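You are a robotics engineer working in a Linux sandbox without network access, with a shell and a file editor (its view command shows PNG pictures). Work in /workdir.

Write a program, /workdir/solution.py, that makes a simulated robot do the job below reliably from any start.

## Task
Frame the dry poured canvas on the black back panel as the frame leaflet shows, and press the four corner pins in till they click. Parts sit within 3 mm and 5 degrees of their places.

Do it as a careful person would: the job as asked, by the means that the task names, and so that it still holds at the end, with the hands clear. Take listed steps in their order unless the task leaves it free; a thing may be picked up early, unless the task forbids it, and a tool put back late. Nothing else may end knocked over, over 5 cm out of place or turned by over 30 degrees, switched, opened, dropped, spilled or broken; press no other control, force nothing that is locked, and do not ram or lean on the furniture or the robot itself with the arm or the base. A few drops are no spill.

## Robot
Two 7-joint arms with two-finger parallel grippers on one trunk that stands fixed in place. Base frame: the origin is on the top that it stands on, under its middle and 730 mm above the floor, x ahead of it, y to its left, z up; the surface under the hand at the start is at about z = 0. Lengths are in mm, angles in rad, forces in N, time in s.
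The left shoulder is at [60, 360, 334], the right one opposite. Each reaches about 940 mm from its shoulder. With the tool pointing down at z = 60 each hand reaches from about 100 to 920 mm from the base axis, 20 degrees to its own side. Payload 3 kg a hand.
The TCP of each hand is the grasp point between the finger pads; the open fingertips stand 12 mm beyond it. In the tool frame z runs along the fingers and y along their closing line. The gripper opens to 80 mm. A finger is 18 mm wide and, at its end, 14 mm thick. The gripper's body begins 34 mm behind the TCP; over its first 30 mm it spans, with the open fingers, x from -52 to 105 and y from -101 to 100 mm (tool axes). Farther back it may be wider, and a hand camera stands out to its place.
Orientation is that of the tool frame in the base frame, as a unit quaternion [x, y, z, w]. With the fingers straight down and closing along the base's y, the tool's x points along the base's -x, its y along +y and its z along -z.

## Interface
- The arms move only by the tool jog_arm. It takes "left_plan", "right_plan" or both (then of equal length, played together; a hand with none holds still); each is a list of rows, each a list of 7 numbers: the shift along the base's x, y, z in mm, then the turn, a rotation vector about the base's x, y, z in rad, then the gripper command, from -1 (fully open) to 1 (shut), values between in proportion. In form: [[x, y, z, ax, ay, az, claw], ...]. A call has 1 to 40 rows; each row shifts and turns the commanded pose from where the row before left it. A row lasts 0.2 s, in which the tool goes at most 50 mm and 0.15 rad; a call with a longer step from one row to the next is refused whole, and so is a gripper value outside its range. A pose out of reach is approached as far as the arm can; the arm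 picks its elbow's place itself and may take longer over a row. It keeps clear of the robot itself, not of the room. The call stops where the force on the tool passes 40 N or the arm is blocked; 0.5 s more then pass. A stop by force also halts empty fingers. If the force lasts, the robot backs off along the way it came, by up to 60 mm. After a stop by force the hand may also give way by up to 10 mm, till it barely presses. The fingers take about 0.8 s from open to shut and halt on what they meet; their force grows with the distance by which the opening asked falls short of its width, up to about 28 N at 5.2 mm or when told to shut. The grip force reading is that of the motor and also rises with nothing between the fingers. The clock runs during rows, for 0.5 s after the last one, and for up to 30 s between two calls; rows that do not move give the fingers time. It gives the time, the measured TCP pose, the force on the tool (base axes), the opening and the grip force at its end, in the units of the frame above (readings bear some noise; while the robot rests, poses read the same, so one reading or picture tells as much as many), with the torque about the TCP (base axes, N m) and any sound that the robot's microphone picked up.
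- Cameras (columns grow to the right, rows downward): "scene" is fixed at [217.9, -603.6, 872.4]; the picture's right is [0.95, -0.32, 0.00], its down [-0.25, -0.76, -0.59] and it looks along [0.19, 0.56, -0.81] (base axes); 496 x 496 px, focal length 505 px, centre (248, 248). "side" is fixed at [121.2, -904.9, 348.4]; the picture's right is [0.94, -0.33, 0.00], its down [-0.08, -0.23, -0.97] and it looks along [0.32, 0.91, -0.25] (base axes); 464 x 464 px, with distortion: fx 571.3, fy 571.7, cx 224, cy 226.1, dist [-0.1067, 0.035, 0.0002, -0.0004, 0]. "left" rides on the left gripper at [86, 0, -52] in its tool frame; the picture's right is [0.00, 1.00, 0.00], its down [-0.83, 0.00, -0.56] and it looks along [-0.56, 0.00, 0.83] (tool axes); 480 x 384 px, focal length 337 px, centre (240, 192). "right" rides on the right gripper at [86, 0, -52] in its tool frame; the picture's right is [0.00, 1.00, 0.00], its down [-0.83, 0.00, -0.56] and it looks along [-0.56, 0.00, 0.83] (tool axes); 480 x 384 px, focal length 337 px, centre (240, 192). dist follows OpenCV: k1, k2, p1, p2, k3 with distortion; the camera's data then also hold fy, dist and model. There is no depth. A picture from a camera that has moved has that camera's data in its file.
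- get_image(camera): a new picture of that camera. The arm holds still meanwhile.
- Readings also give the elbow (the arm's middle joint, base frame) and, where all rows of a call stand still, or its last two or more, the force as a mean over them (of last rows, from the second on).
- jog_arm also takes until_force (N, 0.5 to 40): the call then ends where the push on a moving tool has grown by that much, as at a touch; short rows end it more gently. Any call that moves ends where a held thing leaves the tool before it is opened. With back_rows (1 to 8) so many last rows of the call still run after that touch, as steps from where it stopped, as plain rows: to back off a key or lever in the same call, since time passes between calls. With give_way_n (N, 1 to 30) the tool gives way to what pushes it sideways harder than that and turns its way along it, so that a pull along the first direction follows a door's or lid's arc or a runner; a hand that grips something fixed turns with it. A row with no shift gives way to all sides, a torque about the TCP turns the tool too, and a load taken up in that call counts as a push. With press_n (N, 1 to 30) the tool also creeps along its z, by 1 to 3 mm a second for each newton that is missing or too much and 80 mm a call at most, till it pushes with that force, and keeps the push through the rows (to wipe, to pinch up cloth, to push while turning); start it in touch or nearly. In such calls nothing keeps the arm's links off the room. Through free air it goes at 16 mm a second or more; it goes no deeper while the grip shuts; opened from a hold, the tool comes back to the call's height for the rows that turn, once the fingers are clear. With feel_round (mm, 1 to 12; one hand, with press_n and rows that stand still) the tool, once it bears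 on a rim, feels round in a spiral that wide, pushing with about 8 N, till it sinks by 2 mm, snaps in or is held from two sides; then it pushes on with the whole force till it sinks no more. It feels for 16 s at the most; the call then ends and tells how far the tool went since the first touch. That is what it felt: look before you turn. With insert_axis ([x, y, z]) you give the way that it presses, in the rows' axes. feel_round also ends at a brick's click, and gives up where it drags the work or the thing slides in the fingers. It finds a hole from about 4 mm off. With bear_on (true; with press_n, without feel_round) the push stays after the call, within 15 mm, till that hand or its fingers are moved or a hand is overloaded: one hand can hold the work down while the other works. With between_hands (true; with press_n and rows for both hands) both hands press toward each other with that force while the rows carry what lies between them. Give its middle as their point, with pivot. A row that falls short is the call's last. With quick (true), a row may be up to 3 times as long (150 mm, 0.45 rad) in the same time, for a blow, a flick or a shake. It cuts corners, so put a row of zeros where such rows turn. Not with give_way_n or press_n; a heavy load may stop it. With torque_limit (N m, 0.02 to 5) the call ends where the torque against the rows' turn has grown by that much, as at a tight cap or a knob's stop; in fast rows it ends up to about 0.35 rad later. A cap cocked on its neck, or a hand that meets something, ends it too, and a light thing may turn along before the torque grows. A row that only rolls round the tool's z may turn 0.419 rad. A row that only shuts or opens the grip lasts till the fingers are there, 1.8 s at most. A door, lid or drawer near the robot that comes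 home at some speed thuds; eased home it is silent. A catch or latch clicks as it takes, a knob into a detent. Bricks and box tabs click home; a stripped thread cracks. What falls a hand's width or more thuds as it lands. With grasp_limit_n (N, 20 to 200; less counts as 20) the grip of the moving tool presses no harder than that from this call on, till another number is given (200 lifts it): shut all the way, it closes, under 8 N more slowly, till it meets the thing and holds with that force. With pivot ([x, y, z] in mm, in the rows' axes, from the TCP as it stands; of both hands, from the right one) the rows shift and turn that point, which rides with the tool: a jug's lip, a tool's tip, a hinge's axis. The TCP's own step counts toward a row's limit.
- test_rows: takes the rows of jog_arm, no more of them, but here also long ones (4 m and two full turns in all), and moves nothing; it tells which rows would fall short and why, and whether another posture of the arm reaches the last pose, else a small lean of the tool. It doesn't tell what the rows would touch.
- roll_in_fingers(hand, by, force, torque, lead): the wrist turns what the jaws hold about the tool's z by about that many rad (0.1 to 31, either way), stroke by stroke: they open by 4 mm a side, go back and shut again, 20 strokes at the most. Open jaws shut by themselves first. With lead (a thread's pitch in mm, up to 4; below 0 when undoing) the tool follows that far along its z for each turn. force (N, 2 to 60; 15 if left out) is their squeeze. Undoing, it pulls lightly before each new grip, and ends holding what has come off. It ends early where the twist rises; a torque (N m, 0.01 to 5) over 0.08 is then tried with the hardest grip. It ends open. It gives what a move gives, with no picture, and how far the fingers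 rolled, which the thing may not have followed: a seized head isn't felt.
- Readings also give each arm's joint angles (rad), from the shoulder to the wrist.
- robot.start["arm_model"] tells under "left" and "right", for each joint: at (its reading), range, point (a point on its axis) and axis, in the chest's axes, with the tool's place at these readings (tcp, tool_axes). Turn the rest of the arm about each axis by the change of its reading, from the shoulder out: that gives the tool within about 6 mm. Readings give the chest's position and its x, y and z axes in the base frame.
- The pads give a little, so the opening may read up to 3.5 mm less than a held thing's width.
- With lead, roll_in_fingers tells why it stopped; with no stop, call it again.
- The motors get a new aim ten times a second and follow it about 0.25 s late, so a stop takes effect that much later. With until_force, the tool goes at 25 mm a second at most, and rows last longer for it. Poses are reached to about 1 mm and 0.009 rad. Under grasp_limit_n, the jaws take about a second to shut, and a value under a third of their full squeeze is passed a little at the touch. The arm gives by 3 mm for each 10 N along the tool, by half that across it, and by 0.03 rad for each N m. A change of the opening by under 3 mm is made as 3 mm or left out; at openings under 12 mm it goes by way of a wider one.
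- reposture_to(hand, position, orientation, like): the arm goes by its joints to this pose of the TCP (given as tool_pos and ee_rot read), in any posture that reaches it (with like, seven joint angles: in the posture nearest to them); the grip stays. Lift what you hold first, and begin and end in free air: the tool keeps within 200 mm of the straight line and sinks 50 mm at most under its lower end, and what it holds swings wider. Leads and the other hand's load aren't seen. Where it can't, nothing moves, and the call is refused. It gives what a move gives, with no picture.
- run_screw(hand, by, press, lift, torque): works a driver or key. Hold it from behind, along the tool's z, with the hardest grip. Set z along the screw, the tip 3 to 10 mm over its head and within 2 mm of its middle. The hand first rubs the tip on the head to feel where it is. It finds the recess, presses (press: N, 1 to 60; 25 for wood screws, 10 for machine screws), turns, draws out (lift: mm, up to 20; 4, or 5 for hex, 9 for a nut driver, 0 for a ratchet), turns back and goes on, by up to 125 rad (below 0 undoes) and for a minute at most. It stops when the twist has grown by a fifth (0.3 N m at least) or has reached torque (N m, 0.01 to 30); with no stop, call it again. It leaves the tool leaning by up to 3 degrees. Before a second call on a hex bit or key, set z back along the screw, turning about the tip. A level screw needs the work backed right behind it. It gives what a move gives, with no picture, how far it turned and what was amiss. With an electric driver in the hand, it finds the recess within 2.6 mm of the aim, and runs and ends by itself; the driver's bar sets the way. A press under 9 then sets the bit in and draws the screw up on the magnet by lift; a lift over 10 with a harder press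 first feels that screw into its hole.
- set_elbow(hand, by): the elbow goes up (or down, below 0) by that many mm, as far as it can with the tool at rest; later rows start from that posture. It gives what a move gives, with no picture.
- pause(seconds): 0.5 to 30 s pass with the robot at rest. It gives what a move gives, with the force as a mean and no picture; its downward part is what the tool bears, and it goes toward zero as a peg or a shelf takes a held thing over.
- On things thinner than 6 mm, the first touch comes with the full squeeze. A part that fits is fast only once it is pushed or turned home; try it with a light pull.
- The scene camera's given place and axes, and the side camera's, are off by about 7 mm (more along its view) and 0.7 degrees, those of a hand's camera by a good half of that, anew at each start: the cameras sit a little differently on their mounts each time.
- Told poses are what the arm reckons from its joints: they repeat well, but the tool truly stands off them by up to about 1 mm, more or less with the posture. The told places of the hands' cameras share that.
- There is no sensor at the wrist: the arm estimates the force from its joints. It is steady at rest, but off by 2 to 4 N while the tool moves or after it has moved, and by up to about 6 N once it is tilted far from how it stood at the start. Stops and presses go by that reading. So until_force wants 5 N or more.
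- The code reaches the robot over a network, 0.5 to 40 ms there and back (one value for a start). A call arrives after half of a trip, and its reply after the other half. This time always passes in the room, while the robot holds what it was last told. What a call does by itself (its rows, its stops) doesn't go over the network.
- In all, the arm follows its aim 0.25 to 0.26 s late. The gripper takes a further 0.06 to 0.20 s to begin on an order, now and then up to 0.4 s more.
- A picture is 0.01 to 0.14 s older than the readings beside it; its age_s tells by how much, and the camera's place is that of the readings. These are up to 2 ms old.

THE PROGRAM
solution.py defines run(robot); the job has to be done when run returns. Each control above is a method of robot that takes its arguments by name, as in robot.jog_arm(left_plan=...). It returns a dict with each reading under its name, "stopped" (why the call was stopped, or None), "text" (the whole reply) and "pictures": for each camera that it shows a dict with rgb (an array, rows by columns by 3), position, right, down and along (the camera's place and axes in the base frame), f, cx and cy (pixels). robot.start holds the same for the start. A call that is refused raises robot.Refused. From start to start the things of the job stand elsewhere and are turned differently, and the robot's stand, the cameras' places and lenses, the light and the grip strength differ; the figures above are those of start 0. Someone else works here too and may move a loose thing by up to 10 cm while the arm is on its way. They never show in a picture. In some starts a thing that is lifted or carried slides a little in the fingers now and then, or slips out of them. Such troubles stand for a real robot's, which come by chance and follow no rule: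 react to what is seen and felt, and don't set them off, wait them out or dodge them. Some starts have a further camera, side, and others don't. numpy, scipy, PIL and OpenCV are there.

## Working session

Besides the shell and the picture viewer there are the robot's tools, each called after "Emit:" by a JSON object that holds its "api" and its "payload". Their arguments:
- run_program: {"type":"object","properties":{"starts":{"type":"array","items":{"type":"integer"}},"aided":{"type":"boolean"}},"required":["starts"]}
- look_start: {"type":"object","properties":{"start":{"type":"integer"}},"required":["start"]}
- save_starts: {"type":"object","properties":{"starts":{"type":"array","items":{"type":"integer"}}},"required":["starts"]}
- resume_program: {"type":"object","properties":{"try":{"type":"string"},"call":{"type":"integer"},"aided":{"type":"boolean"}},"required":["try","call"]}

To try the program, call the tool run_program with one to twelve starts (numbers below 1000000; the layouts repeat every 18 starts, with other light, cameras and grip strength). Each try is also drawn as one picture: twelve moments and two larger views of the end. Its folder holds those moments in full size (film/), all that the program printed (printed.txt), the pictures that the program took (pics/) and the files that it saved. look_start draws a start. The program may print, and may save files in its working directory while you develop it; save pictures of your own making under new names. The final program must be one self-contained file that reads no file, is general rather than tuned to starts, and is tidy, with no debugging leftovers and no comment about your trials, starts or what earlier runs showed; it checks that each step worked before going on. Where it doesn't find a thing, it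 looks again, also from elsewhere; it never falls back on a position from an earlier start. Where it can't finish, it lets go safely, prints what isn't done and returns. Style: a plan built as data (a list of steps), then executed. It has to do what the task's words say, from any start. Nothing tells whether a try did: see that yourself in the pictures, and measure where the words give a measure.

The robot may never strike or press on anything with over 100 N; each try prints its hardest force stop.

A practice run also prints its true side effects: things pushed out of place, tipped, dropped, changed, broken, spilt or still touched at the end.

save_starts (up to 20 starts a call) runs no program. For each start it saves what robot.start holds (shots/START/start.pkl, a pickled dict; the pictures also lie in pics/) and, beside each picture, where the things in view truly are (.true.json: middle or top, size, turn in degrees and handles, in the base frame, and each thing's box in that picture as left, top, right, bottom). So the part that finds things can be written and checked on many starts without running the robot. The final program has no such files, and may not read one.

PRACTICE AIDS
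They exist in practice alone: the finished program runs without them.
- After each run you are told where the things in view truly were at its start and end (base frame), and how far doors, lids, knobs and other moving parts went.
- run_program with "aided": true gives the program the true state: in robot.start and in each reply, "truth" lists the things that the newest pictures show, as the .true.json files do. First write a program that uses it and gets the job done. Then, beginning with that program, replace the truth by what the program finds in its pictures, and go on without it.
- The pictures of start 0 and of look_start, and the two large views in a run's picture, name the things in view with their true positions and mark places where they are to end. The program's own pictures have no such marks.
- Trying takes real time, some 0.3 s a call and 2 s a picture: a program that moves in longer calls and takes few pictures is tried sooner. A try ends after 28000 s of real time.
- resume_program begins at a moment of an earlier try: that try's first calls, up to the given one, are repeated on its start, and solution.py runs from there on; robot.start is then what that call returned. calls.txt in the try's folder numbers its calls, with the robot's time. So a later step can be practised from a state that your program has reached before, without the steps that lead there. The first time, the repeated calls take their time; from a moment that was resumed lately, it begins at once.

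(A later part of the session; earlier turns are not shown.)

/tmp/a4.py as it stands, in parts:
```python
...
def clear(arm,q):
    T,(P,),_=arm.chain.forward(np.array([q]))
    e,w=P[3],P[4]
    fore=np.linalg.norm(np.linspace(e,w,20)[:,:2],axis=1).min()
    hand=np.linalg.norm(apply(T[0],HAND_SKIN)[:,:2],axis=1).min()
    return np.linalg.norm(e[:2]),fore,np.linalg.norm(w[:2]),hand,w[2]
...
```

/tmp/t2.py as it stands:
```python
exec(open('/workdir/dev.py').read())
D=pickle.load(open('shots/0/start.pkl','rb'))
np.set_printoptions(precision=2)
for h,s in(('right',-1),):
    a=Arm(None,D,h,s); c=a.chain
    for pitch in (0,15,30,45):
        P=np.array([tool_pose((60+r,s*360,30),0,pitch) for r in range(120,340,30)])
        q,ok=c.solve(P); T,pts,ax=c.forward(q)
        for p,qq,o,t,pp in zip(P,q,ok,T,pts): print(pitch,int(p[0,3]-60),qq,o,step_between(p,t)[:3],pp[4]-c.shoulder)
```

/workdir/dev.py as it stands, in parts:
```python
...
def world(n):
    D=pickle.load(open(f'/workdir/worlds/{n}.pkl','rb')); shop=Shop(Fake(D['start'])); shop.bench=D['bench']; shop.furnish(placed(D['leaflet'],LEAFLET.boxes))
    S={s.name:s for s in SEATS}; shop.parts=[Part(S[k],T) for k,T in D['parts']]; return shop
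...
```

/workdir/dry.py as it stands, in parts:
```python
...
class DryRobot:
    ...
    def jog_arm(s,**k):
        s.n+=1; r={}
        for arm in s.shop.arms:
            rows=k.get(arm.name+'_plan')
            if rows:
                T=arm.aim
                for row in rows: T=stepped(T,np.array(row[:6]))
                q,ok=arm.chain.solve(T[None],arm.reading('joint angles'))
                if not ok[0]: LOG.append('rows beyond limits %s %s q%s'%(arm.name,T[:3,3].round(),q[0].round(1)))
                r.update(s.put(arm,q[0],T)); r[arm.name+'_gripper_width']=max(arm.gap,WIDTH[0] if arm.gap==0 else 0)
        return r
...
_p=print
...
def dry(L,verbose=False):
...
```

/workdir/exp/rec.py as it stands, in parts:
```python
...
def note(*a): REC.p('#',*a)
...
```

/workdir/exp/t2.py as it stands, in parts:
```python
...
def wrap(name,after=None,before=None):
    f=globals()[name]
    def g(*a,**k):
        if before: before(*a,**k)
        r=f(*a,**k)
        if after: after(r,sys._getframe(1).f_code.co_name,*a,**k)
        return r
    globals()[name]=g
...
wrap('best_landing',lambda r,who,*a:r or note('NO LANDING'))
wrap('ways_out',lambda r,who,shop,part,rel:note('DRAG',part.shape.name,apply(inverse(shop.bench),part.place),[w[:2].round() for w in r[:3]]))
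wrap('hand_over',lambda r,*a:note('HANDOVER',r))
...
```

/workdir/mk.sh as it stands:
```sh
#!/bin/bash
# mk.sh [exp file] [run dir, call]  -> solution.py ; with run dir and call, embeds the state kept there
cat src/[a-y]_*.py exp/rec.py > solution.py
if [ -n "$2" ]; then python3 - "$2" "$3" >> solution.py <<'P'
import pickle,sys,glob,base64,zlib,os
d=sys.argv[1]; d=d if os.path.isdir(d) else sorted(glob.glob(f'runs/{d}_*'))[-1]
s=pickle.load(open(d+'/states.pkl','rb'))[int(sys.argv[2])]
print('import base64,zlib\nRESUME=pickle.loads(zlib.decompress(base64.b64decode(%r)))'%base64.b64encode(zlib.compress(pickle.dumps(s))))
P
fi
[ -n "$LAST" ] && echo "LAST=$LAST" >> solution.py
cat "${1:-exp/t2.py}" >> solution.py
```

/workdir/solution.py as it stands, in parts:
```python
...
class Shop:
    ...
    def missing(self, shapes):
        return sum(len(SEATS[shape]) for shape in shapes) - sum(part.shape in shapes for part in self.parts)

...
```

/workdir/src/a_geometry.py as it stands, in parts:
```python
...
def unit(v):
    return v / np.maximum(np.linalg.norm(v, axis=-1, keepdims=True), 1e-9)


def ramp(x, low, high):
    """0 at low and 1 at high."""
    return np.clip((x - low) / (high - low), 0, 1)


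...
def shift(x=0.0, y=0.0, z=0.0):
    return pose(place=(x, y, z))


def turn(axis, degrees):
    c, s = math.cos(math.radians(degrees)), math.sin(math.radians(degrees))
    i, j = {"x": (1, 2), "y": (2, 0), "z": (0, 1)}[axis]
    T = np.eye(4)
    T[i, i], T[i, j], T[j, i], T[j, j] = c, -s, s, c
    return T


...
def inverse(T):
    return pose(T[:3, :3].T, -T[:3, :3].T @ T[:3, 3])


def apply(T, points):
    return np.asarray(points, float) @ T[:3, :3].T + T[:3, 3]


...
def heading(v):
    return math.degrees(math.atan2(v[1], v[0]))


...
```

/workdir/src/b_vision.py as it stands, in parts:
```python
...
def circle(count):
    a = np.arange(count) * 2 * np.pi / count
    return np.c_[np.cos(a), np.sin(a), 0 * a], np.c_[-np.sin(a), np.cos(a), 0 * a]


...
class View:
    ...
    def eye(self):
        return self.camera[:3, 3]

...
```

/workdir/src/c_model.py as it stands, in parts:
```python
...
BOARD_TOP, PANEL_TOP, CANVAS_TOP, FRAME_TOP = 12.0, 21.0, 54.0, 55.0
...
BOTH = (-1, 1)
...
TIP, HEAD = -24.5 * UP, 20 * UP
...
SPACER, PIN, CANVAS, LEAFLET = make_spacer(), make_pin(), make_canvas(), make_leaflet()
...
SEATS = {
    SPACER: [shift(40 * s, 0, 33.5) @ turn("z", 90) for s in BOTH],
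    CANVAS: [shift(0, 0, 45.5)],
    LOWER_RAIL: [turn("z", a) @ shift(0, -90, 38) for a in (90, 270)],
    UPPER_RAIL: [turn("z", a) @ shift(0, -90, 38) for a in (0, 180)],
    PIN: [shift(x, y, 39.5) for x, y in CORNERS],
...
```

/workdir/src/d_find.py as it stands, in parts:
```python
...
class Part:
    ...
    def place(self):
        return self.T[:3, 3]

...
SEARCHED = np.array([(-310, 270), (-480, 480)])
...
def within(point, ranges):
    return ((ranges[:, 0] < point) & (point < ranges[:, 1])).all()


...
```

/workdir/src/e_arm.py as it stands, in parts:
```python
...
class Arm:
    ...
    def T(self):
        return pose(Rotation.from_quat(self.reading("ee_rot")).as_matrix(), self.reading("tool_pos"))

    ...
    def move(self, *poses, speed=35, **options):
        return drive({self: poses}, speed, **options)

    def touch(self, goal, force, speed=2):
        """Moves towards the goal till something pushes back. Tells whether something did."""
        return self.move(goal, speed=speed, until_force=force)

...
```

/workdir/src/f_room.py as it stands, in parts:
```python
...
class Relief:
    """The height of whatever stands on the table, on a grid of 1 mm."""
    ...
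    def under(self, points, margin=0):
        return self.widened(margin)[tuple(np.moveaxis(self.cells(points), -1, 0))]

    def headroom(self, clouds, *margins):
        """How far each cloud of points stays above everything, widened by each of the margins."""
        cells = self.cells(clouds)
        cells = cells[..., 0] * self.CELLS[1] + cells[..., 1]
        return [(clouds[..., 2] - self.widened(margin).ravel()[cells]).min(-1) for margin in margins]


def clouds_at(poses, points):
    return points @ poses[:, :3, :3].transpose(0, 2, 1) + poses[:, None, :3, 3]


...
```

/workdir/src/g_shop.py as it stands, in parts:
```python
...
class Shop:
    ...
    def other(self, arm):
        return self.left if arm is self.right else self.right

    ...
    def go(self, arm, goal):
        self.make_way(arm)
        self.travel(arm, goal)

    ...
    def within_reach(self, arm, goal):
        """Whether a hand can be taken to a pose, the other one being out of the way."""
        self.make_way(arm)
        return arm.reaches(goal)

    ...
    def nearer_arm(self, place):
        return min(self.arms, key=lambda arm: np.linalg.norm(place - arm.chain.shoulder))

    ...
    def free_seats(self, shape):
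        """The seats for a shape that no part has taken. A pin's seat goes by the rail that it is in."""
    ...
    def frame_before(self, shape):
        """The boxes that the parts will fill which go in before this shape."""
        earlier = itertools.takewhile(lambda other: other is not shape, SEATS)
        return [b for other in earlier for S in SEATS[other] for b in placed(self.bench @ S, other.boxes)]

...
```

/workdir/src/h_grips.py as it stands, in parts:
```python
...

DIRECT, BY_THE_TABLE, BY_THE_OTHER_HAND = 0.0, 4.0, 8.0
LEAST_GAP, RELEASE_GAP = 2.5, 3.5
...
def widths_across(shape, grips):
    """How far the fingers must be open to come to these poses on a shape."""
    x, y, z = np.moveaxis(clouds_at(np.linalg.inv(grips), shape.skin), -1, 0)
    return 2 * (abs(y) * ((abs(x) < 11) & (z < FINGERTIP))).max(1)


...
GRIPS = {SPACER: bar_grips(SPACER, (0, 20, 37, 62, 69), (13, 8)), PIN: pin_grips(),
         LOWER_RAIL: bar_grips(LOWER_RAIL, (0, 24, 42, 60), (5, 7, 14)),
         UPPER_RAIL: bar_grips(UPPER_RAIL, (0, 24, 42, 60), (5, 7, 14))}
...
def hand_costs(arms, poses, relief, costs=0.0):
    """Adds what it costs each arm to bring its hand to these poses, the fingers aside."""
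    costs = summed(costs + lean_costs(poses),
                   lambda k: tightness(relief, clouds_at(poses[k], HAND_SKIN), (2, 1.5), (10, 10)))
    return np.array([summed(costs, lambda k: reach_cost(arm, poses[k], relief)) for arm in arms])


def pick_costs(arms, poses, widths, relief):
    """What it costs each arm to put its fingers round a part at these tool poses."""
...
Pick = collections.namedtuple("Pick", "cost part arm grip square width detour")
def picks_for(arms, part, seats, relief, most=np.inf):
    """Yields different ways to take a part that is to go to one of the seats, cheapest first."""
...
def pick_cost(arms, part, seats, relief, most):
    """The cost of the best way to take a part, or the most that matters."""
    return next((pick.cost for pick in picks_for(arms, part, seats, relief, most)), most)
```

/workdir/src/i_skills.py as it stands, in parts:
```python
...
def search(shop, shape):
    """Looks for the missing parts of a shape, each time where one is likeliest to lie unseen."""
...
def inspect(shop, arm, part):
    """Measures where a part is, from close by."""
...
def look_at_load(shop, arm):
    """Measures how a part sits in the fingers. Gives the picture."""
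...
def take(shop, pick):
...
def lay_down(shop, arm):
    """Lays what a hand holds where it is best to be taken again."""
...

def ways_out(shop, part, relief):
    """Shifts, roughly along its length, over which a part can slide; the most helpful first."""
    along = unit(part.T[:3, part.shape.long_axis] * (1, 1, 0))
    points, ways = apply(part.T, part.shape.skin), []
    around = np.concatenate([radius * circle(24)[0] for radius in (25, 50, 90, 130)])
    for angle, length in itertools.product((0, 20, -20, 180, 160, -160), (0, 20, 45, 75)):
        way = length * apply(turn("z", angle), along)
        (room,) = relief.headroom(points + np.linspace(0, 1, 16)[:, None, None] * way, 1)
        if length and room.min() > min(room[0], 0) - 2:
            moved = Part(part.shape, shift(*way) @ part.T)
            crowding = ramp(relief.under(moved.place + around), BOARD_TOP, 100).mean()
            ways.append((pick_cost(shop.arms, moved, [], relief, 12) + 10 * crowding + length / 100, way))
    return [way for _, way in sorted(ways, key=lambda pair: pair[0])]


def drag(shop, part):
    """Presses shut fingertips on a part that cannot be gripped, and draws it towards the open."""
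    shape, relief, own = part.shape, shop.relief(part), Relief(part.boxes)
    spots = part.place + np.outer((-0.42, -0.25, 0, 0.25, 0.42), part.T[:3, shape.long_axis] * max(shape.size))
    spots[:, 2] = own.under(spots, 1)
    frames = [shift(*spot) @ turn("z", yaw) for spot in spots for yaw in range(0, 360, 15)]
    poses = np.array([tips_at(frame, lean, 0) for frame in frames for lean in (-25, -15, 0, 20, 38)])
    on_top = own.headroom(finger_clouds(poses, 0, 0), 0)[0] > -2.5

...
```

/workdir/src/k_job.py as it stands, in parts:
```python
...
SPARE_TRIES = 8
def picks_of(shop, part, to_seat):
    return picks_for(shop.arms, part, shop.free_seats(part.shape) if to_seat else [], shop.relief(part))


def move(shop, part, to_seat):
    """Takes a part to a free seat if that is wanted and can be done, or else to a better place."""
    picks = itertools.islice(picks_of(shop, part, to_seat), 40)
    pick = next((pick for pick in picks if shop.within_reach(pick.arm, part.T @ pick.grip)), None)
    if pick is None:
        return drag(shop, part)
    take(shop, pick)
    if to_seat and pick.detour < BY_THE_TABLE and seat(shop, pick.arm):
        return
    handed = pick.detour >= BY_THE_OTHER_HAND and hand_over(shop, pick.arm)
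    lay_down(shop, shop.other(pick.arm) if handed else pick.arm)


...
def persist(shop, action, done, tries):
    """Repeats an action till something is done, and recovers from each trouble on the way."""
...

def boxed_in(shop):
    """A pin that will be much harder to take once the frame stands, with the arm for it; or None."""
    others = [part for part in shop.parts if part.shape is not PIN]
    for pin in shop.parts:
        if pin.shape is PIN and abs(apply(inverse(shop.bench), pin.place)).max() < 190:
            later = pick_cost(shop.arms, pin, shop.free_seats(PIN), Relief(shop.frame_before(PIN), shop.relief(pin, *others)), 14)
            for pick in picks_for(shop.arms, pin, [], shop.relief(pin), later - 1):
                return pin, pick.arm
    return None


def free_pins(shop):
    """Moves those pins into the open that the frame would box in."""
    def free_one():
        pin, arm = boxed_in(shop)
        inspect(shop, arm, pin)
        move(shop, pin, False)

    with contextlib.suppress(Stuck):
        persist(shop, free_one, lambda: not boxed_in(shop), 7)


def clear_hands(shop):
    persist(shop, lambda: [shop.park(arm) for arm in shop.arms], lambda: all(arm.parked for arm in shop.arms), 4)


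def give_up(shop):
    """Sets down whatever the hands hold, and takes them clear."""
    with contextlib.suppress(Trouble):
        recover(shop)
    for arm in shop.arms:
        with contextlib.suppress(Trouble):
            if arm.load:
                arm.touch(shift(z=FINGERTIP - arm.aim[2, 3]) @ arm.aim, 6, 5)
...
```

View /workdir/v/a.png

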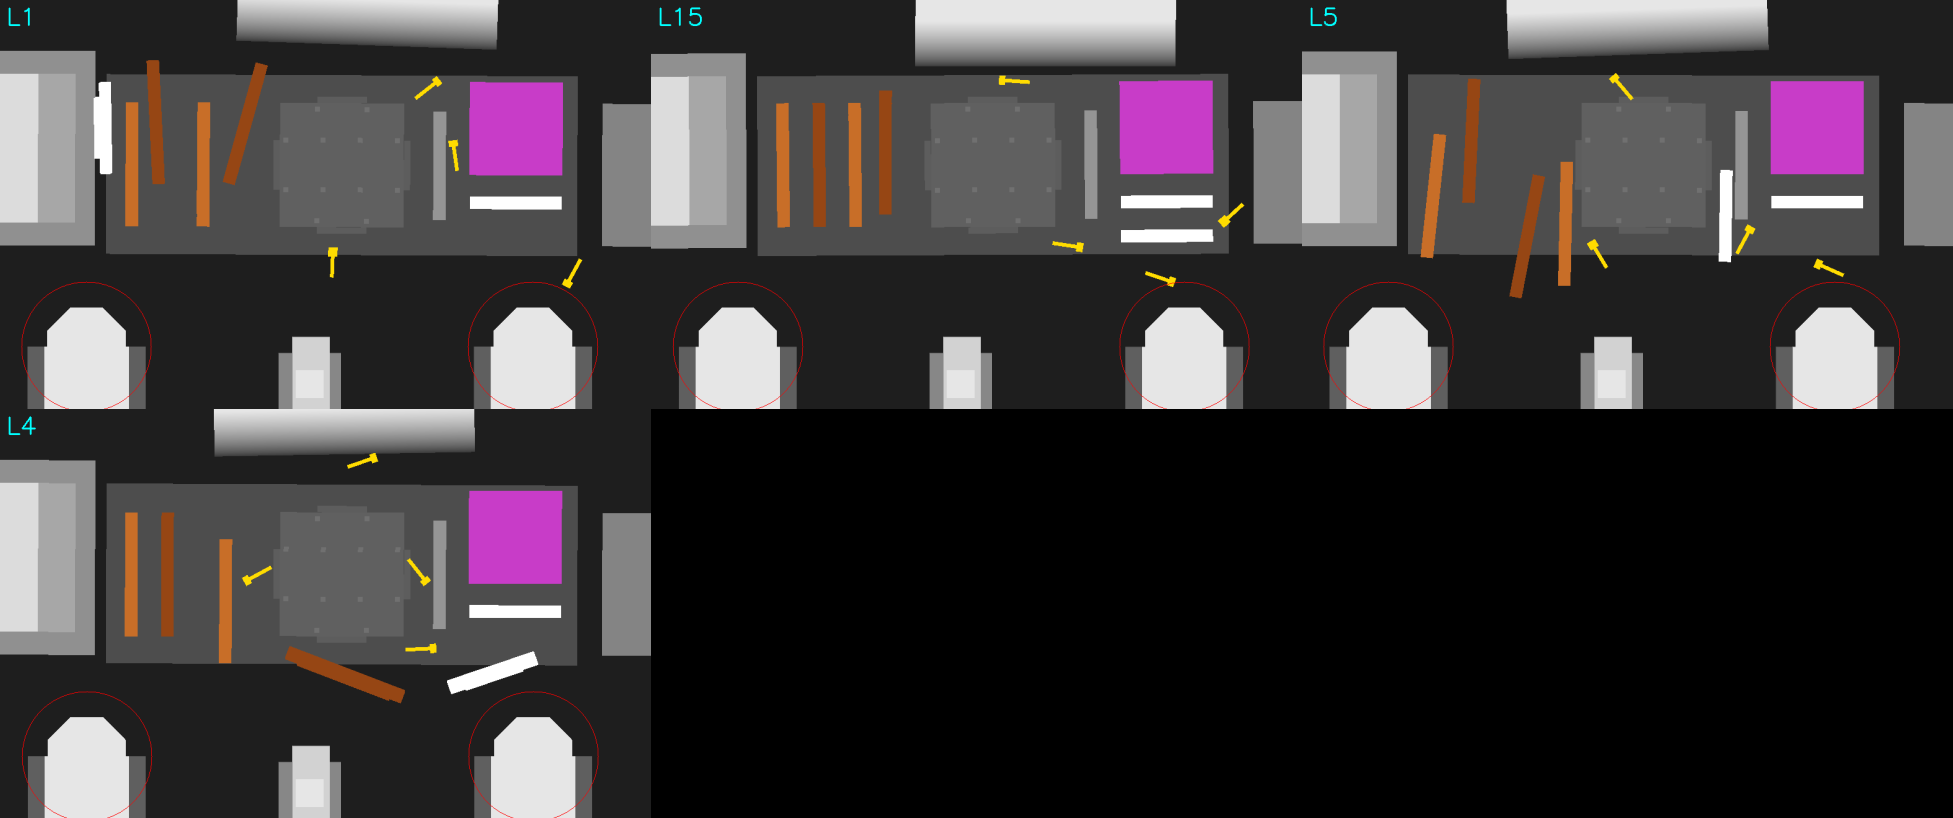

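```bash
cd /workdir && python3 - <<'E'
p='src/i_skills.py'; s=open(p).read()
a=s.index('def ways_out('); b=s.index('def drag(')
s=s[:a]+'''def crowding(relief, place):
    """How much stands round a place, from 0 to 1."""
    around = np.concatenate([radius * circle(24)[0] for radius in (25, 50, 90, 130)])
    return ramp(relief.under(place + around), BOARD_TOP, 100).mean()


def can_slide(points, way, relief, margin):
    (room,) = relief.headroom(points + np.linspace(0, 1, 24)[:, None, None] * way, margin)
    return room.min() > min(room[0], 0) - 2


def ways_out(part, relief):
    """Shifts, roughly along its length, over which a part can slide; the most helpful first."""
    along, ways = unit(part.T[:3, part.shape.long_axis] * (1, 1, 0)), []
    for angle, length in itertools.product((0, 20, -20, 180, 160, -160), (20, 45, 75)):
        way = length * apply(turn("z", angle), along)
        if can_slide(apply(part.T, part.shape.skin), way, relief, 1):
            ways.append((10 * crowding(relief, part.place + way) + length / 100, way))
    return [way for _, way in sorted(ways, key=lambda pair: pair[0])]


def strokes(pin, relief):
    """Ways to push a pin's head into the open with the side of a lower rail whose +x end dips to
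    the ground, as (cost, poses of the rail), cheapest first."""
    head, found = apply(pin.T, HEAD), []
    for angle, length in itertools.product(range(0, 360, 10), (50, 90, 140, 200)):
        frame = shift(*head[:2], relief.under(head)) @ turn("z", angle)
        way = length * frame[:3, 0]
        gain = crowding(relief, head) - crowding(relief, head + way)
        if gain > 0.02 and can_slide(apply(frame, 9 * circle(8)[0]), way, relief, 4):
            behind = apply(inverse(frame) @ pin.T, PIN.skin)[:, 0].min() - 16
            for side, beyond, dip in itertools.product(BOTH, (26, 16), (4, 9, 14, 20)):
                poses = np.array([frame @ shift(x, side * beyond, 2) @ turn("z", 90 * side) @ turn("y", dip) @ shift(-100, 0, 17)
                                  for x in np.linspace(behind, length - 17, 2 + length // 20)])
                if relief.headroom(clouds_at(poses, LOWER_RAIL.skin), 5)[0].min() > 1.5:
                    found.append((length / 150 - 20 * gain + dip / 20 - beyond / 15, poses))
    return sorted(found, key=lambda stroke: stroke[0])


def sweep(shop, pin):
    """Takes a loose lower rail by one end, and pushes a pin into the open with the other. Tells
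    whether there was a way to do that."""
    grips = GRIPS[LOWER_RAIL]
    grips = grips.square[(grips.detours == DIRECT) & (grips.square[:, 0, 3] < -35) & (grips.square[:, 2, 3] < 20)]
    rails = [part for part in shop.parts if part.shape is LOWER_RAIL and not part.seated]
    holds = list(itertools.product(rails, (np.eye(4), turn("z", 180))))
    widths, relief = widths_across(LOWER_RAIL, grips), shop.relief(pin)
    taking = np.array([pick_costs(shop.arms, rail.T @ spin @ grips, widths, shop.relief(rail)) for rail, spin in holds])
    for _, poses in strokes(pin, relief)[:40] if rails else ():
        costs = taking + np.max([hand_costs(shop.arms, T @ grips, relief) for T in poses[[0, len(poses) // 2, -1]]], 0)
        for h, a, g in zip(*np.unravel_index(np.argsort(costs, None)[:4], costs.shape)):
            (rail, spin), arm = holds[h], shop.arms[a]
            if costs[h, a, g] < 8 and all(shop.within_reach(arm, T @ grips[g]) for T in (rail.T @ spin, poses[0], poses[-1])):
                inspect(shop, arm, rail)
                take(shop, Pick(0, rail, arm, spin @ grips[g], spin @ grips[g], widths[g], BY_THE_TABLE))
                shop.go(arm, shift(z=30) @ poses[0] @ inverse(spin) @ inverse(arm.hold))
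                look_at_load(shop, arm)
                path = poses @ inverse(spin) @ inverse(arm.hold)
                arm.move(shift(z=-2.5) @ path[0], path[0], speed=4)
                arm.touch(path[-1], 8, 5)
                pin.T = shift(*(poses[-1] - poses[0])[:3, 3] * (1 - 8 / math.dist(poses[0, :3, 3], poses[-1, :3, 3]))) @ pin.T
                arm.move(shift(z=30) @ arm.aim, speed=5)
                look_at_load(shop, arm)
                lay_down(shop, arm)
                return True
    return False


'''+s[b:]
s=s.replace('ways_out(shop, part, relief)','ways_out(part, relief)')
open(p,'w').write(s)
p='exp/t2.py'; s=open(p).read()
s=s.replace("wrap('ways_out',lambda r,who,shop,part,rel:note('DRAG',part.shape.name,apply(inverse(shop.bench),part.place),[w[:2].round() for w in r[:3]]))","wrap('ways_out',lambda r,who,part,rel:note('DRAG',part.shape.name,apply(inverse(SHOP.bench),part.place),[w[:2].round() for w in r[:3]]))\nwrap('sweep',lambda r,who,shop,pin:note('DRAG swept',r,apply(inverse(SHOP.bench),pin.place)),lambda shop,pin:note('DRAG sweep',apply(inverse(SHOP.bench),pin.place)))")
open(p,'w').write(s)
E
cat > /tmp/s1.py <<'E'
__name__='x'
exec(open('/workdir/dry.py').read())
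for L in map(int,sys.argv[1:]):
    SHOP=shop=world(L); shop.robot=R=DryRobot(shop); CUR=None; LOG.clear()
    for a in shop.arms: a.robot=R
    for sh in (SPACER,CANVAS):
        for p,S in zip([p for p in shop.parts if p.shape is sh],SEATS[sh]): p.T=shop.bench@S; p.seated=True
    pin=min((p for p in shop.parts if p.shape is PIN),key=lambda p:math.dist(p.place[:2],(60,-360)))
    t=time.time(); st=strokes(pin,shop.relief(pin)); _p('L',L,'head',apply(pin.T,HEAD),'tip',apply(pin.T,TIP),len(st),'strokes %.1f s'%(time.time()-t))
    for c,P in st[:4]: _p('  %.1f'%c,apply(P[0],(100,0,-17)),apply(P[-1],(100,0,-17)),'heading %.0f dip %.0f'%(heading(P[0][:3,0]),math.degrees(math.asin(-P[0][2,0]))))
    _p(sweep(shop,pin),pin.place,'%.1f s'%(time.time()-t),LOG, 'cost after',pick_cost(shop.arms,pin,shop.free_seats(PIN),shop.relief(pin),14))
E
export OMP_NUM_THREADS=1 OPENBLAS_NUM_THREADS=1; python3 /tmp/s1.py 1 15 5
```

```text
L 1 head [ 162.  -415.6    7.8] tip [ 200.8 -436.7    2.6] 22 strokes 0.4 s
  -1.5 [ 127.9 -408.4    2. ] [ 156.  -457.2    2. ] heading -150 dip 14
  -1.5 [ 127.7 -415.1    2. ] [ 163.3 -457.6    2. ] heading -140 dip 14
  -1.2 [ 127.9 -408.4    2. ] [ 156.  -457.2    2. ] heading -150 dip 20
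  -1.2 [ 127.7 -415.1    2. ] [ 163.3 -457.6    2. ] heading -140 dip 20
True [ 203.6 -466.9    5.4] 9.4 s ['PICK lower rail [ 68. 300.  29.] L0.0(o57/p-30 k0 d4.0)'] cost after 14
L 15 head [ 165.1 -340.1    7.9] tip [ 179.2 -298.2    3. ] 51 strokes 0.6 s
  -2.2 [ 135.8 -356.6    2. ] [ 152.2 -263.7    2. ] heading 170 dip 14
  -2.0 [ 139.1 -362.4    2. ] [ 139.1 -267.1    2. ] heading 180 dip 14
  -2.0 [ 135.8 -356.6    2. ] [ 145.2 -303.1    2. ] heading 170 dip 14
  -1.7 [ 139.1 -362.4    2. ] [ 139.1 -267.1    2. ] heading 180 dip 20
True [ 186.4 -236.3    5.7] 10.2 s ['PICK lower rail [  1. 280.  28.] L0.0(o38/p-25 k0 d4.0)'] cost after 8.108589992396784
L 5 head [ 193.3 -333.3    8.5] tip [ 175.4 -373.6    2.4] 2 strokes 0.3 s
  -1.0 [ 167.3 -390.2    2. ] [ 167.3 -260.3    2. ] heading 180 dip 20
  -0.9 [ 167.3 -390.2    2. ] [ 167.3 -300.3    2. ] heading 180 dip 20
True [ 185.3 -229.6    5.8] 8.9 s ['PICK lower rail [ 38. 278.  29.] L0.0(o56/p-18 k0 d4.0)'] cost after 7.997360545481518
```

```bash
cd /workdir && python3 - <<'E'
p='src/i_skills.py'; s=open(p).read()
a=s.index('def strokes('); b=s.index('def drag(')
s=s[:a]+'''def strokes_along(pin, frame, length, relief):
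    """Ways to push a pin's head along the x axis of a frame on the ground under it, with the side of
    a lower rail whose +x end dips to the ground, as (cost, poses of the rail)."""
    behind = apply(inverse(frame) @ pin.T, PIN.skin)[:, 0].min() - 16
    for side, (beyond, dip) in itertools.product(BOTH, ((30, 4), (28, 9), (26, 14), (22, 19), (16, 19), (15, 28))):
        blade = shift(0, side * beyond, 2) @ turn("z", 90 * side) @ turn("y", dip) @ shift(-100, 0, 17)
        poses = np.array([frame @ shift(x) @ blade for x in np.linspace(behind, length - 17, 2 + length // 20)])
        if relief.headroom(clouds_at(poses, LOWER_RAIL.skin), 3)[0].min() > 1:
            yield dip / 20 - beyond / 15, poses


def strokes(shop, pin):
    """Strokes that push a pin to where it can be taken, as (cost, poses of the rail, shift of the
    pin), cheapest first."""
    relief, head, ways, found = shop.relief(pin), apply(pin.T, HEAD), [], []
    for angle, length in itertools.product(range(0, 360, 10), (70, 130, 190, 250)):
        frame = shift(*head[:2], relief.under(head)) @ turn("z", angle)
        way = length * frame[:3, 0]
        if can_slide(apply(frame, 8 * circle(8)[0]), way, relief, 3):
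            ways.append((crowding(relief, head + way), way, list(strokes_along(pin, frame, length, relief))))
    for _, way, options in sorted((way for way in ways if way[2]), key=lambda way: way[0])[:10]:
        later = pick_cost(shop.arms, Part(PIN, shift(*way) @ pin.T), [], relief, HOPELESS)
        found += [(cost + later + np.linalg.norm(way) / 150, poses, way) for cost, poses in options if later < HOPELESS]
    return sorted(found, key=lambda stroke: stroke[0])


def sweep(shop, pin):
    """Takes a loose lower rail by one end, and pushes a pin into the open with the other. Tells
    whether there was a way to do that."""
    grips, relief = GRIPS[LOWER_RAIL], shop.relief(pin)
    grips = grips.square[(grips.detours == DIRECT) & (grips.square[:, 0, 3] < -35) & (grips.square[:, 2, 3] < 20)]
    widths = widths_across(LOWER_RAIL, grips)
    ends = [(rail, turn("z", a)) for rail in shop.parts if rail.shape is LOWER_RAIL and not rail.seated for a in (0, 180)]
    taking = np.array([pick_costs(shop.arms, rail.T @ spin @ grips, widths, shop.relief(rail)) for rail, spin in ends])
    for _, poses, way in strokes(shop, pin) if ends else ():
        costs = taking + np.max([hand_costs(shop.arms, T @ grips, relief) for T in poses[[0, len(poses) // 2, -1]]], 0)
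        for e, a, g in zip(*np.unravel_index(np.argsort(costs, None)[:4], costs.shape)):
            (rail, spin), arm = ends[e], shop.arms[a]
            if costs[e, a, g] < 8 and all(shop.within_reach(arm, T @ grips[g]) for T in (rail.T @ spin, *poses[[0, -1]])):
                inspect(shop, arm, rail)
                take(shop, Pick(costs[e, a, g], rail, arm, spin @ grips[g], spin @ grips[g], widths[g], BY_THE_TABLE))
                shop.go(arm, shift(z=30) @ poses[0] @ spin @ inverse(arm.hold))
                look_at_load(shop, arm)
                start, end = poses[[0, -1]] @ spin @ inverse(arm.hold)
                arm.move(shift(z=-2.5) @ start, start, speed=4)
                arm.touch(end, 10, 5)
                pin.T = shift(*way) @ pin.T
                arm.move(shift(z=30) @ arm.aim, speed=5)
                look_at_load(shop, arm)
                lay_down(shop, arm)
                return True
    return False


'''+s[b:]
open(p,'w').write(s)
p='src/h_grips.py'; s=open(p).read()
s=s.replace("DIRECT, BY_THE_TABLE, BY_THE_OTHER_HAND = 0.0, 4.0, 8.0","DIRECT, BY_THE_TABLE, BY_THE_OTHER_HAND, HOPELESS = 0.0, 4.0, 8.0, 14.0")
open(p,'w').write(s)
E
sed -i 's/strokes(pin,shop.relief(pin))/strokes(shop,pin)/; s/for c,P in st/for c,P,_ in st/' /tmp/s1.py
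export OMP_NUM_THREADS=1 OPENBLAS_NUM_THREADS=1; (python3 /tmp/s1.py 1 5 > /tmp/a.txt 2>&1 & python3 /tmp/s1.py 15 > /tmp/b.txt 2>&1; wait); cat /tmp/a.txt /tmp/b.txt
```

```text
L 1 head [ 162.  -415.6    7.8] tip [ 200.8 -436.7    2.6] 10 strokes 9.6 s
  6.8 [ 156.2 -387.9    2. ] [  68.2 -629.4    2. ] heading 160 dip 28
  6.8 [ 151.5 -389.     2. ] [ 106.8 -642.4    2. ] heading 170 dip 28
  6.8 [ 156.2 -387.9    2. ] [  88.8 -573.     2. ] heading 160 dip 28
  6.8 [ 160.8 -387.6    2. ] [  32.5 -609.9    2. ] heading 150 dip 28
False [ 179.5 -425.1    5.4] 22.1 s [] cost after 14
L 5 head [ 193.3 -333.3    8.5] tip [ 175.4 -373.6    2.4] 8 strokes 13.9 s
  7.0 [ 186.5 -308.4    2. ] [  99.6 -547.2    2. ] heading 160 dip 28
  7.6 [ 187.8 -388.5    2. ] [ 148.5 -165.6    2. ] heading -170 dip 28
  8.1 [ 187.8 -388.5    2. ] [ 138.1 -106.5    2. ] heading -170 dip 28
  8.3 [ 186.5 -308.4    2. ] [ 120.1 -490.8    2. ] heading 160 dip 28
Traceback (most recent call last):
  File "/tmp/s1.py", line 11, in <module>
    _p(sweep(shop,pin),pin.place,'%.1f s'%(time.time()-t),LOG, 'cost after',pick_cost(shop.arms,pin,shop.free_seats(PIN),shop.relief(pin),14))
       ~~~~~^^^^^^^^^^
  File "/workdir/src/i_skills.py", line 281, in sweep
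    arm.touch(end, 10, 5)
    ~~~~~~~~~^^^^^^^^^^^^
  File "/workdir/src/e_arm.py", line 135, in touch
    return self.move(goal, speed=speed, until_force=force)
           ~~~~~~~~~^^^^^^^^^^^^^^^^^^^^^^^^^^^^^^^^^^^^^^
  File "/workdir/src/e_arm.py", line 131, in move
    return drive({self: poses}, speed, **options)
  File "/workdir/src/e_arm.py", line 225, in drive
    raise Trouble(f"the {first.name} arm stopped short ({reply['stopped'] or 'out of reach'})")
x.Trouble: the left arm stopped short (out of reach)
L 15 head [ 165.1 -340.1    7.9] tip [ 179.2 -298.2    3. ] 17 strokes 21.1 s
  7.0 [ 160.7 -278.4    2. ] [ 109.9 -567.     2. ] heading 170 dip 28
  7.9 [ 150.1 -362.4    2. ] [ 150.1 -167.1    2. ] heading 180 dip 28
  8.2 [ 135.8 -356.6    2. ] [ 159.1 -224.3    2. ] heading 170 dip 14
  8.5 [ 160.7 -278.4    2. ] [ 120.3 -507.9    2. ] heading 170 dip 28
True [ 171.5 -131.3    5.7] 47.5 s ['PICK lower rail [  1. 280.  28.] L1.2(o58/p-40 k0 d4.0)'] cost after 6.18850392003797
```

```bash
cd /workdir && python3 - <<'E'
p='src/i_skills.py'; s=open(p).read()
s=s.replace("yield dip / 20 - beyond / 15, poses","yield (dip - beyond) / 10, poses")
s=s.replace('''        if can_slide(apply(frame, 8 * circle(8)[0]), way, relief, 3):
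''','''        in_range = within(apply(inverse(shop.bench), head + way)[:2], 0.85 * SEARCHED)
        if in_range and can_slide(apply(frame, 8 * circle(8)[0]), way, relief, 3):
''')
open(p,'w').write(s)
p='dry.py'; s=open(p).read()
s=s.replace("                T=arm.aim\n","                T=arm.T\n")
open(p,'w').write(s)
p='src/k_job.py'; s=open(p).read()
s=s.replace('''    picks = itertools.islice(picks_of(shop, part, to_seat), 40)
    pick = next((pick for pick in picks if shop.within_reach(pick.arm, part.T @ pick.grip)), None)
    if pick is None:
        return drag(shop, part)
''','''    pick = first_within_reach(shop, picks_of(shop, part, to_seat))
    if pick is None:
        return part.shape is PIN and sweep(shop, part) or drag(shop, part)
''')
s=s.replace('''def move(shop, part, to_seat):''','''def first_within_reach(shop, picks):
    return next((pick for pick in itertools.islice(picks, 40) if shop.within_reach(pick.arm, pick.part.T @ pick.grip)), None)


def move(shop, part, to_seat):''')
a=s.index('def boxed_in'); b=s.index('def clear_hands')
s=s[:a]+'''def free_pins(shop):
    """Moves those pins into the open that the frame would box in, or that no hand can reach."""
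    waiting = [part for part in shop.parts if part.shape is PIN]

    def free_one():
        pin = waiting[0]
        if pin in shop.parts:
            framed = Relief(shop.frame_before(PIN), shop.relief(pin, *(part for part in shop.parts if part.shape is not PIN)))
            later = first_within_reach(shop, picks_for(shop.arms, pin, shop.free_seats(PIN), framed, AWKWARD))
            now = first_within_reach(shop, picks_for(shop.arms, pin, [], shop.relief(pin), later.cost - 1 if later else AWKWARD))
            if now or not later:
                inspect(shop, now.arm if now else shop.nearer_arm(pin.place), pin)
                if now or not sweep(shop, pin):
                    move(shop, pin, False)
                return
        waiting.pop(0)

    with contextlib.suppress(Stuck):
        persist(shop, free_one, lambda: not waiting, 4 + SPARE_TRIES)


'''+s[b:]
open(p,'w').write(s)
E
export OMP_NUM_THREADS=1 OPENBLAS_NUM_THREADS=1; (python3 /tmp/s1.py 1 5 > /tmp/a.txt 2>&1 & python3 /tmp/s1.py 15 > /tmp/b.txt 2>&1; wait); cat /tmp/a.txt /tmp/b.txt
```

```text
L 1 head [ 162.  -415.6    7.8] tip [ 200.8 -436.7    2.6] 13 strokes 13.0 s
  7.2 [ 134.  -454.1    2. ] [ 134.  -242.6    2. ] heading 180 dip 9
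  7.9 [ 136.  -454.1    2. ] [ 136.  -242.6    2. ] heading 180 dip 14
  8.8 [ 140.  -454.1    2. ] [ 140.  -242.6    2. ] heading 180 dip 19
  9.1 [ 147.  -454.1    2. ] [ 147.  -182.6    2. ] heading 180 dip 28
True [ 179.5 -235.1    5.4] 33.5 s ['PICK lower rail [ 66. 156.  29.] R2.4(o58/p-40 k0 d4.0)'] cost after 7.828054772763156
L 5 head [ 193.3 -333.3    8.5] tip [ 175.4 -373.6    2.4] 6 strokes 10.8 s
  8.5 [ 187.8 -388.5    2. ] [ 148.5 -165.6    2. ] heading -170 dip 28
  9.0 [ 187.8 -388.5    2. ] [ 138.1 -106.5    2. ] heading -170 dip 28
  9.2 [ 171.3 -390.2    2. ] [ 171.3 -280.3    2. ] heading 180 dip 19
  9.7 [ 187.8 -388.5    2. ] [ 158.9 -224.7    2. ] heading -170 dip 28
True [ 152.3 -164.3    5.8] 31.0 s ['PICK lower rail [ 38. 278.  29.] L1.0(o56/p-25 k0 d4.0)'] cost after 2.5629816488171775
L 15 head [ 165.1 -340.1    7.9] tip [ 179.2 -298.2    3. ] 17 strokes 14.4 s
  8.0 [ 135.8 -356.6    2. ] [ 159.1 -224.3    2. ] heading 170 dip 14
  8.7 [ 150.1 -362.4    2. ] [ 150.1 -107.1    2. ] heading 180 dip 28
  8.8 [ 150.1 -362.4    2. ] [ 150.1 -167.1    2. ] heading 180 dip 28
  8.8 [ 152.6 -370.     2. ] [ 105.8 -241.5    2. ] heading -160 dip 19
True [ 194.  -193.3    5.7] 38.6 s ['PICK lower rail [  1. 280.  28.] L1.9(o38/p-25 k0 d4.0)'] cost after 8.328684992298246
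```

```bash
cd /workdir && python3 - <<'E'
p='src/k_job.py'; s=open(p).read()
a=s.index('def free_pins'); b=s.index('def clear_hands')
s=s[:a]+'''def free_pins(shop):
    """Moves those pins into the open that the frame would box in, or that no hand can reach."""
    free = []

    def waiting():
        return [part for part in shop.parts if part.shape is PIN and part not in free]

    def free_one():
        if shop.missing([PIN]):
            search(shop, PIN)
        pin, bars = waiting()[0], [part for part in shop.parts if part.shape is not PIN]
        framed = Relief(shop.frame_before(PIN), shop.relief(pin, *bars))
        later = first_within_reach(shop, picks_for(shop.arms, pin, shop.free_seats(PIN), framed, AWKWARD))
        now = first_within_reach(shop, picks_for(shop.arms, pin, [], shop.relief(pin), later.cost - 1 if later else AWKWARD))
        if later and not now:
            return free.append(pin)
        inspect(shop, now.arm if now else shop.nearer_arm(pin.place), pin)
        if now or not sweep(shop, pin):
            move(shop, pin, False)

    with contextlib.suppress(Stuck):
        persist(shop, free_one, lambda: not waiting() and not shop.missing([PIN]), 8 + SPARE_TRIES)


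'''+s[b:]
open(p,'w').write(s)
p='src/h_grips.py'; s=open(p).read()
s=s.replace("BY_THE_OTHER_HAND, HOPELESS = 0.0, 4.0, 8.0, 14.0","BY_THE_OTHER_HAND, AWKWARD = 0.0, 4.0, 8.0, 10.5")
open(p,'w').write(s)
p='src/i_skills.py'; s=open(p).read()
s=s.replace("HOPELESS","AWKWARD")
s=s.replace('''                lay_down(shop, arm)
                return True
''','''                lay_down(shop, arm)
                inspect(shop, arm, pin)
                return True
''')
open(p,'w').write(s)
E
grep -n "def parked" -A3 src/e_arm.py; ./mk.sh && python3 -c "import ast;ast.parse(open('solution.py').read())"; export OMP_NUM_THREADS=1 OPENBLAS_NUM_THREADS=1 V=1; (timeout 560 python3 dry.py 12 > /tmp/a.txt 2>&1 & timeout 560 python3 dry.py 4 > /tmp/b.txt 2>&1; wait); cat /tmp/a.txt /tmp/b.txt | grep -v PICKSTATE
```

```text
123:    def parked(self):
124-        return np.linalg.norm(step_between(self.aim, self.rest)) < 10
125-
126-    def look(self):
L12 FAILED  picks 5 calls 213 routes 35 corners 1.46 route cpu 12 of 42
    PICK spacer [-160. -259.   20.] R1.7(o16/p-25 k0 d0.4)
    PICK spacer [ 173. -284.   10.] R11.2(o-37/p0 k20 d8.0)
      route right [ 526. -223.   60.] -> [[526.0, -223.0, 85.0], [340.0, -37.0, 310.0]] rooms [ 4. 29.] via q3 0.00
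    SAYS #3 Trying again: a spacer did not pass from hand to hand. goals [[340.0, -37.0, 310.0], [480.0, 400.0, 600.0]]
    PICK spacer [-180.   50.   10.] L9.7(o33/p-18 k0 d8.0)
    SAYS #5 Trying again: a spacer did not pass from hand to hand. goals [[480.0, -400.0, 600.0], [327.0, 30.0, 308.0]]
      route left [327.  30. 328.] -> [[377.0, 30.0, 378.0], [233.0, -40.0, 78.0], [233.0, -40.0, 53.0]] rooms [127.  15. -10.] via q3 2.61
    PICK spacer [-120. -175.   22.] L9.4(o58/p-18 k0 d8.0)
    rows beyond limits left [228. -15.  66.] q[ 0.6  0.3  0.5  2.8 -0.2 -0.2 -0.4]
    SAYS #7 Trying again: a spacer did not pass from hand to hand. goals [[480.0, -400.0, 600.0], [384.0, 52.0, 305.0]]
    SAYS #9 Trying again: a spacer did not pass from hand to hand. goals [[480.0, -400.0, 600.0], [437.0, 61.0, 307.0]]
L4 done picks 15 calls 608 routes 101 corners 1.45 route cpu 29 of 122
    PICK spacer [ -59. -280.   24.] L0.9(o20/p0 k0 d0.1)
    PICK spacer [-158. -224.   20.] L9.1(o65/p-10 k10 d0.9)
    PICK pin [-120. -128.   18.] R5.6(l-23fs k0 d4.0)
    PICK pin [182. -32.   7.] L7.4(l0E k0 d4.0)
    PICK pin [   6. -123.   21.] R9.3(l-23fs k40 d4.0)
      route right [ 370. -149.  105.] -> [[360.0, -178.0, 108.0], [360.0, -178.0, 58.0]] rooms [ 27. -11.] via q3 0.00
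      route right [ 360. -178.   69.] -> [[360.0, -178.0, 119.0], [443.0, -251.0, 99.0], [443.0, -251.0, 49.0]] rooms [ -9.  28. -19.] via q3 0.00
    PICK lower rail [ -2. 281.  28.] L1.2(o38/p-10 k0 d0.4)
    PICK lower rail [-163.   -6.   25.] R2.3(o60/p0 k0 d0.9)
    PICK upper rail [-44. 187.  29.] L1.2(o-3/p-18 k0 d0.3)
    PICK upper rail [ -2. 340.  28.] L1.7(o38/p-10 k0 d0.6)
    PICK pin [ -1. 135.  18.] R1.3(l39 k0 d0.2)
    PICK pin [120. 200.  18.] R1.4(l39 k0 d0.3)
    PICK pin [  90. -200.   17.] R5.2(l0E k0 d4.0)
    PICK pin [120. 175.  17.] R2.2(l39 k0 d0.4)
    PICK pin [ 30. 250.  18.] L5.3(l0E k0 d4.0)
    PICK pin [ 90. 225.  17.] L2.1(l39 k0 d0.6)
```

```bash
cd /workdir && sed -i "s/WIDTH\[0\] if arm.gap==0 else 0/(20 if s.shop.other(arm).load else WIDTH[0]) if arm.gap==0 else 0/" dry.py && ./mk.sh
```

```text
(no output)
```

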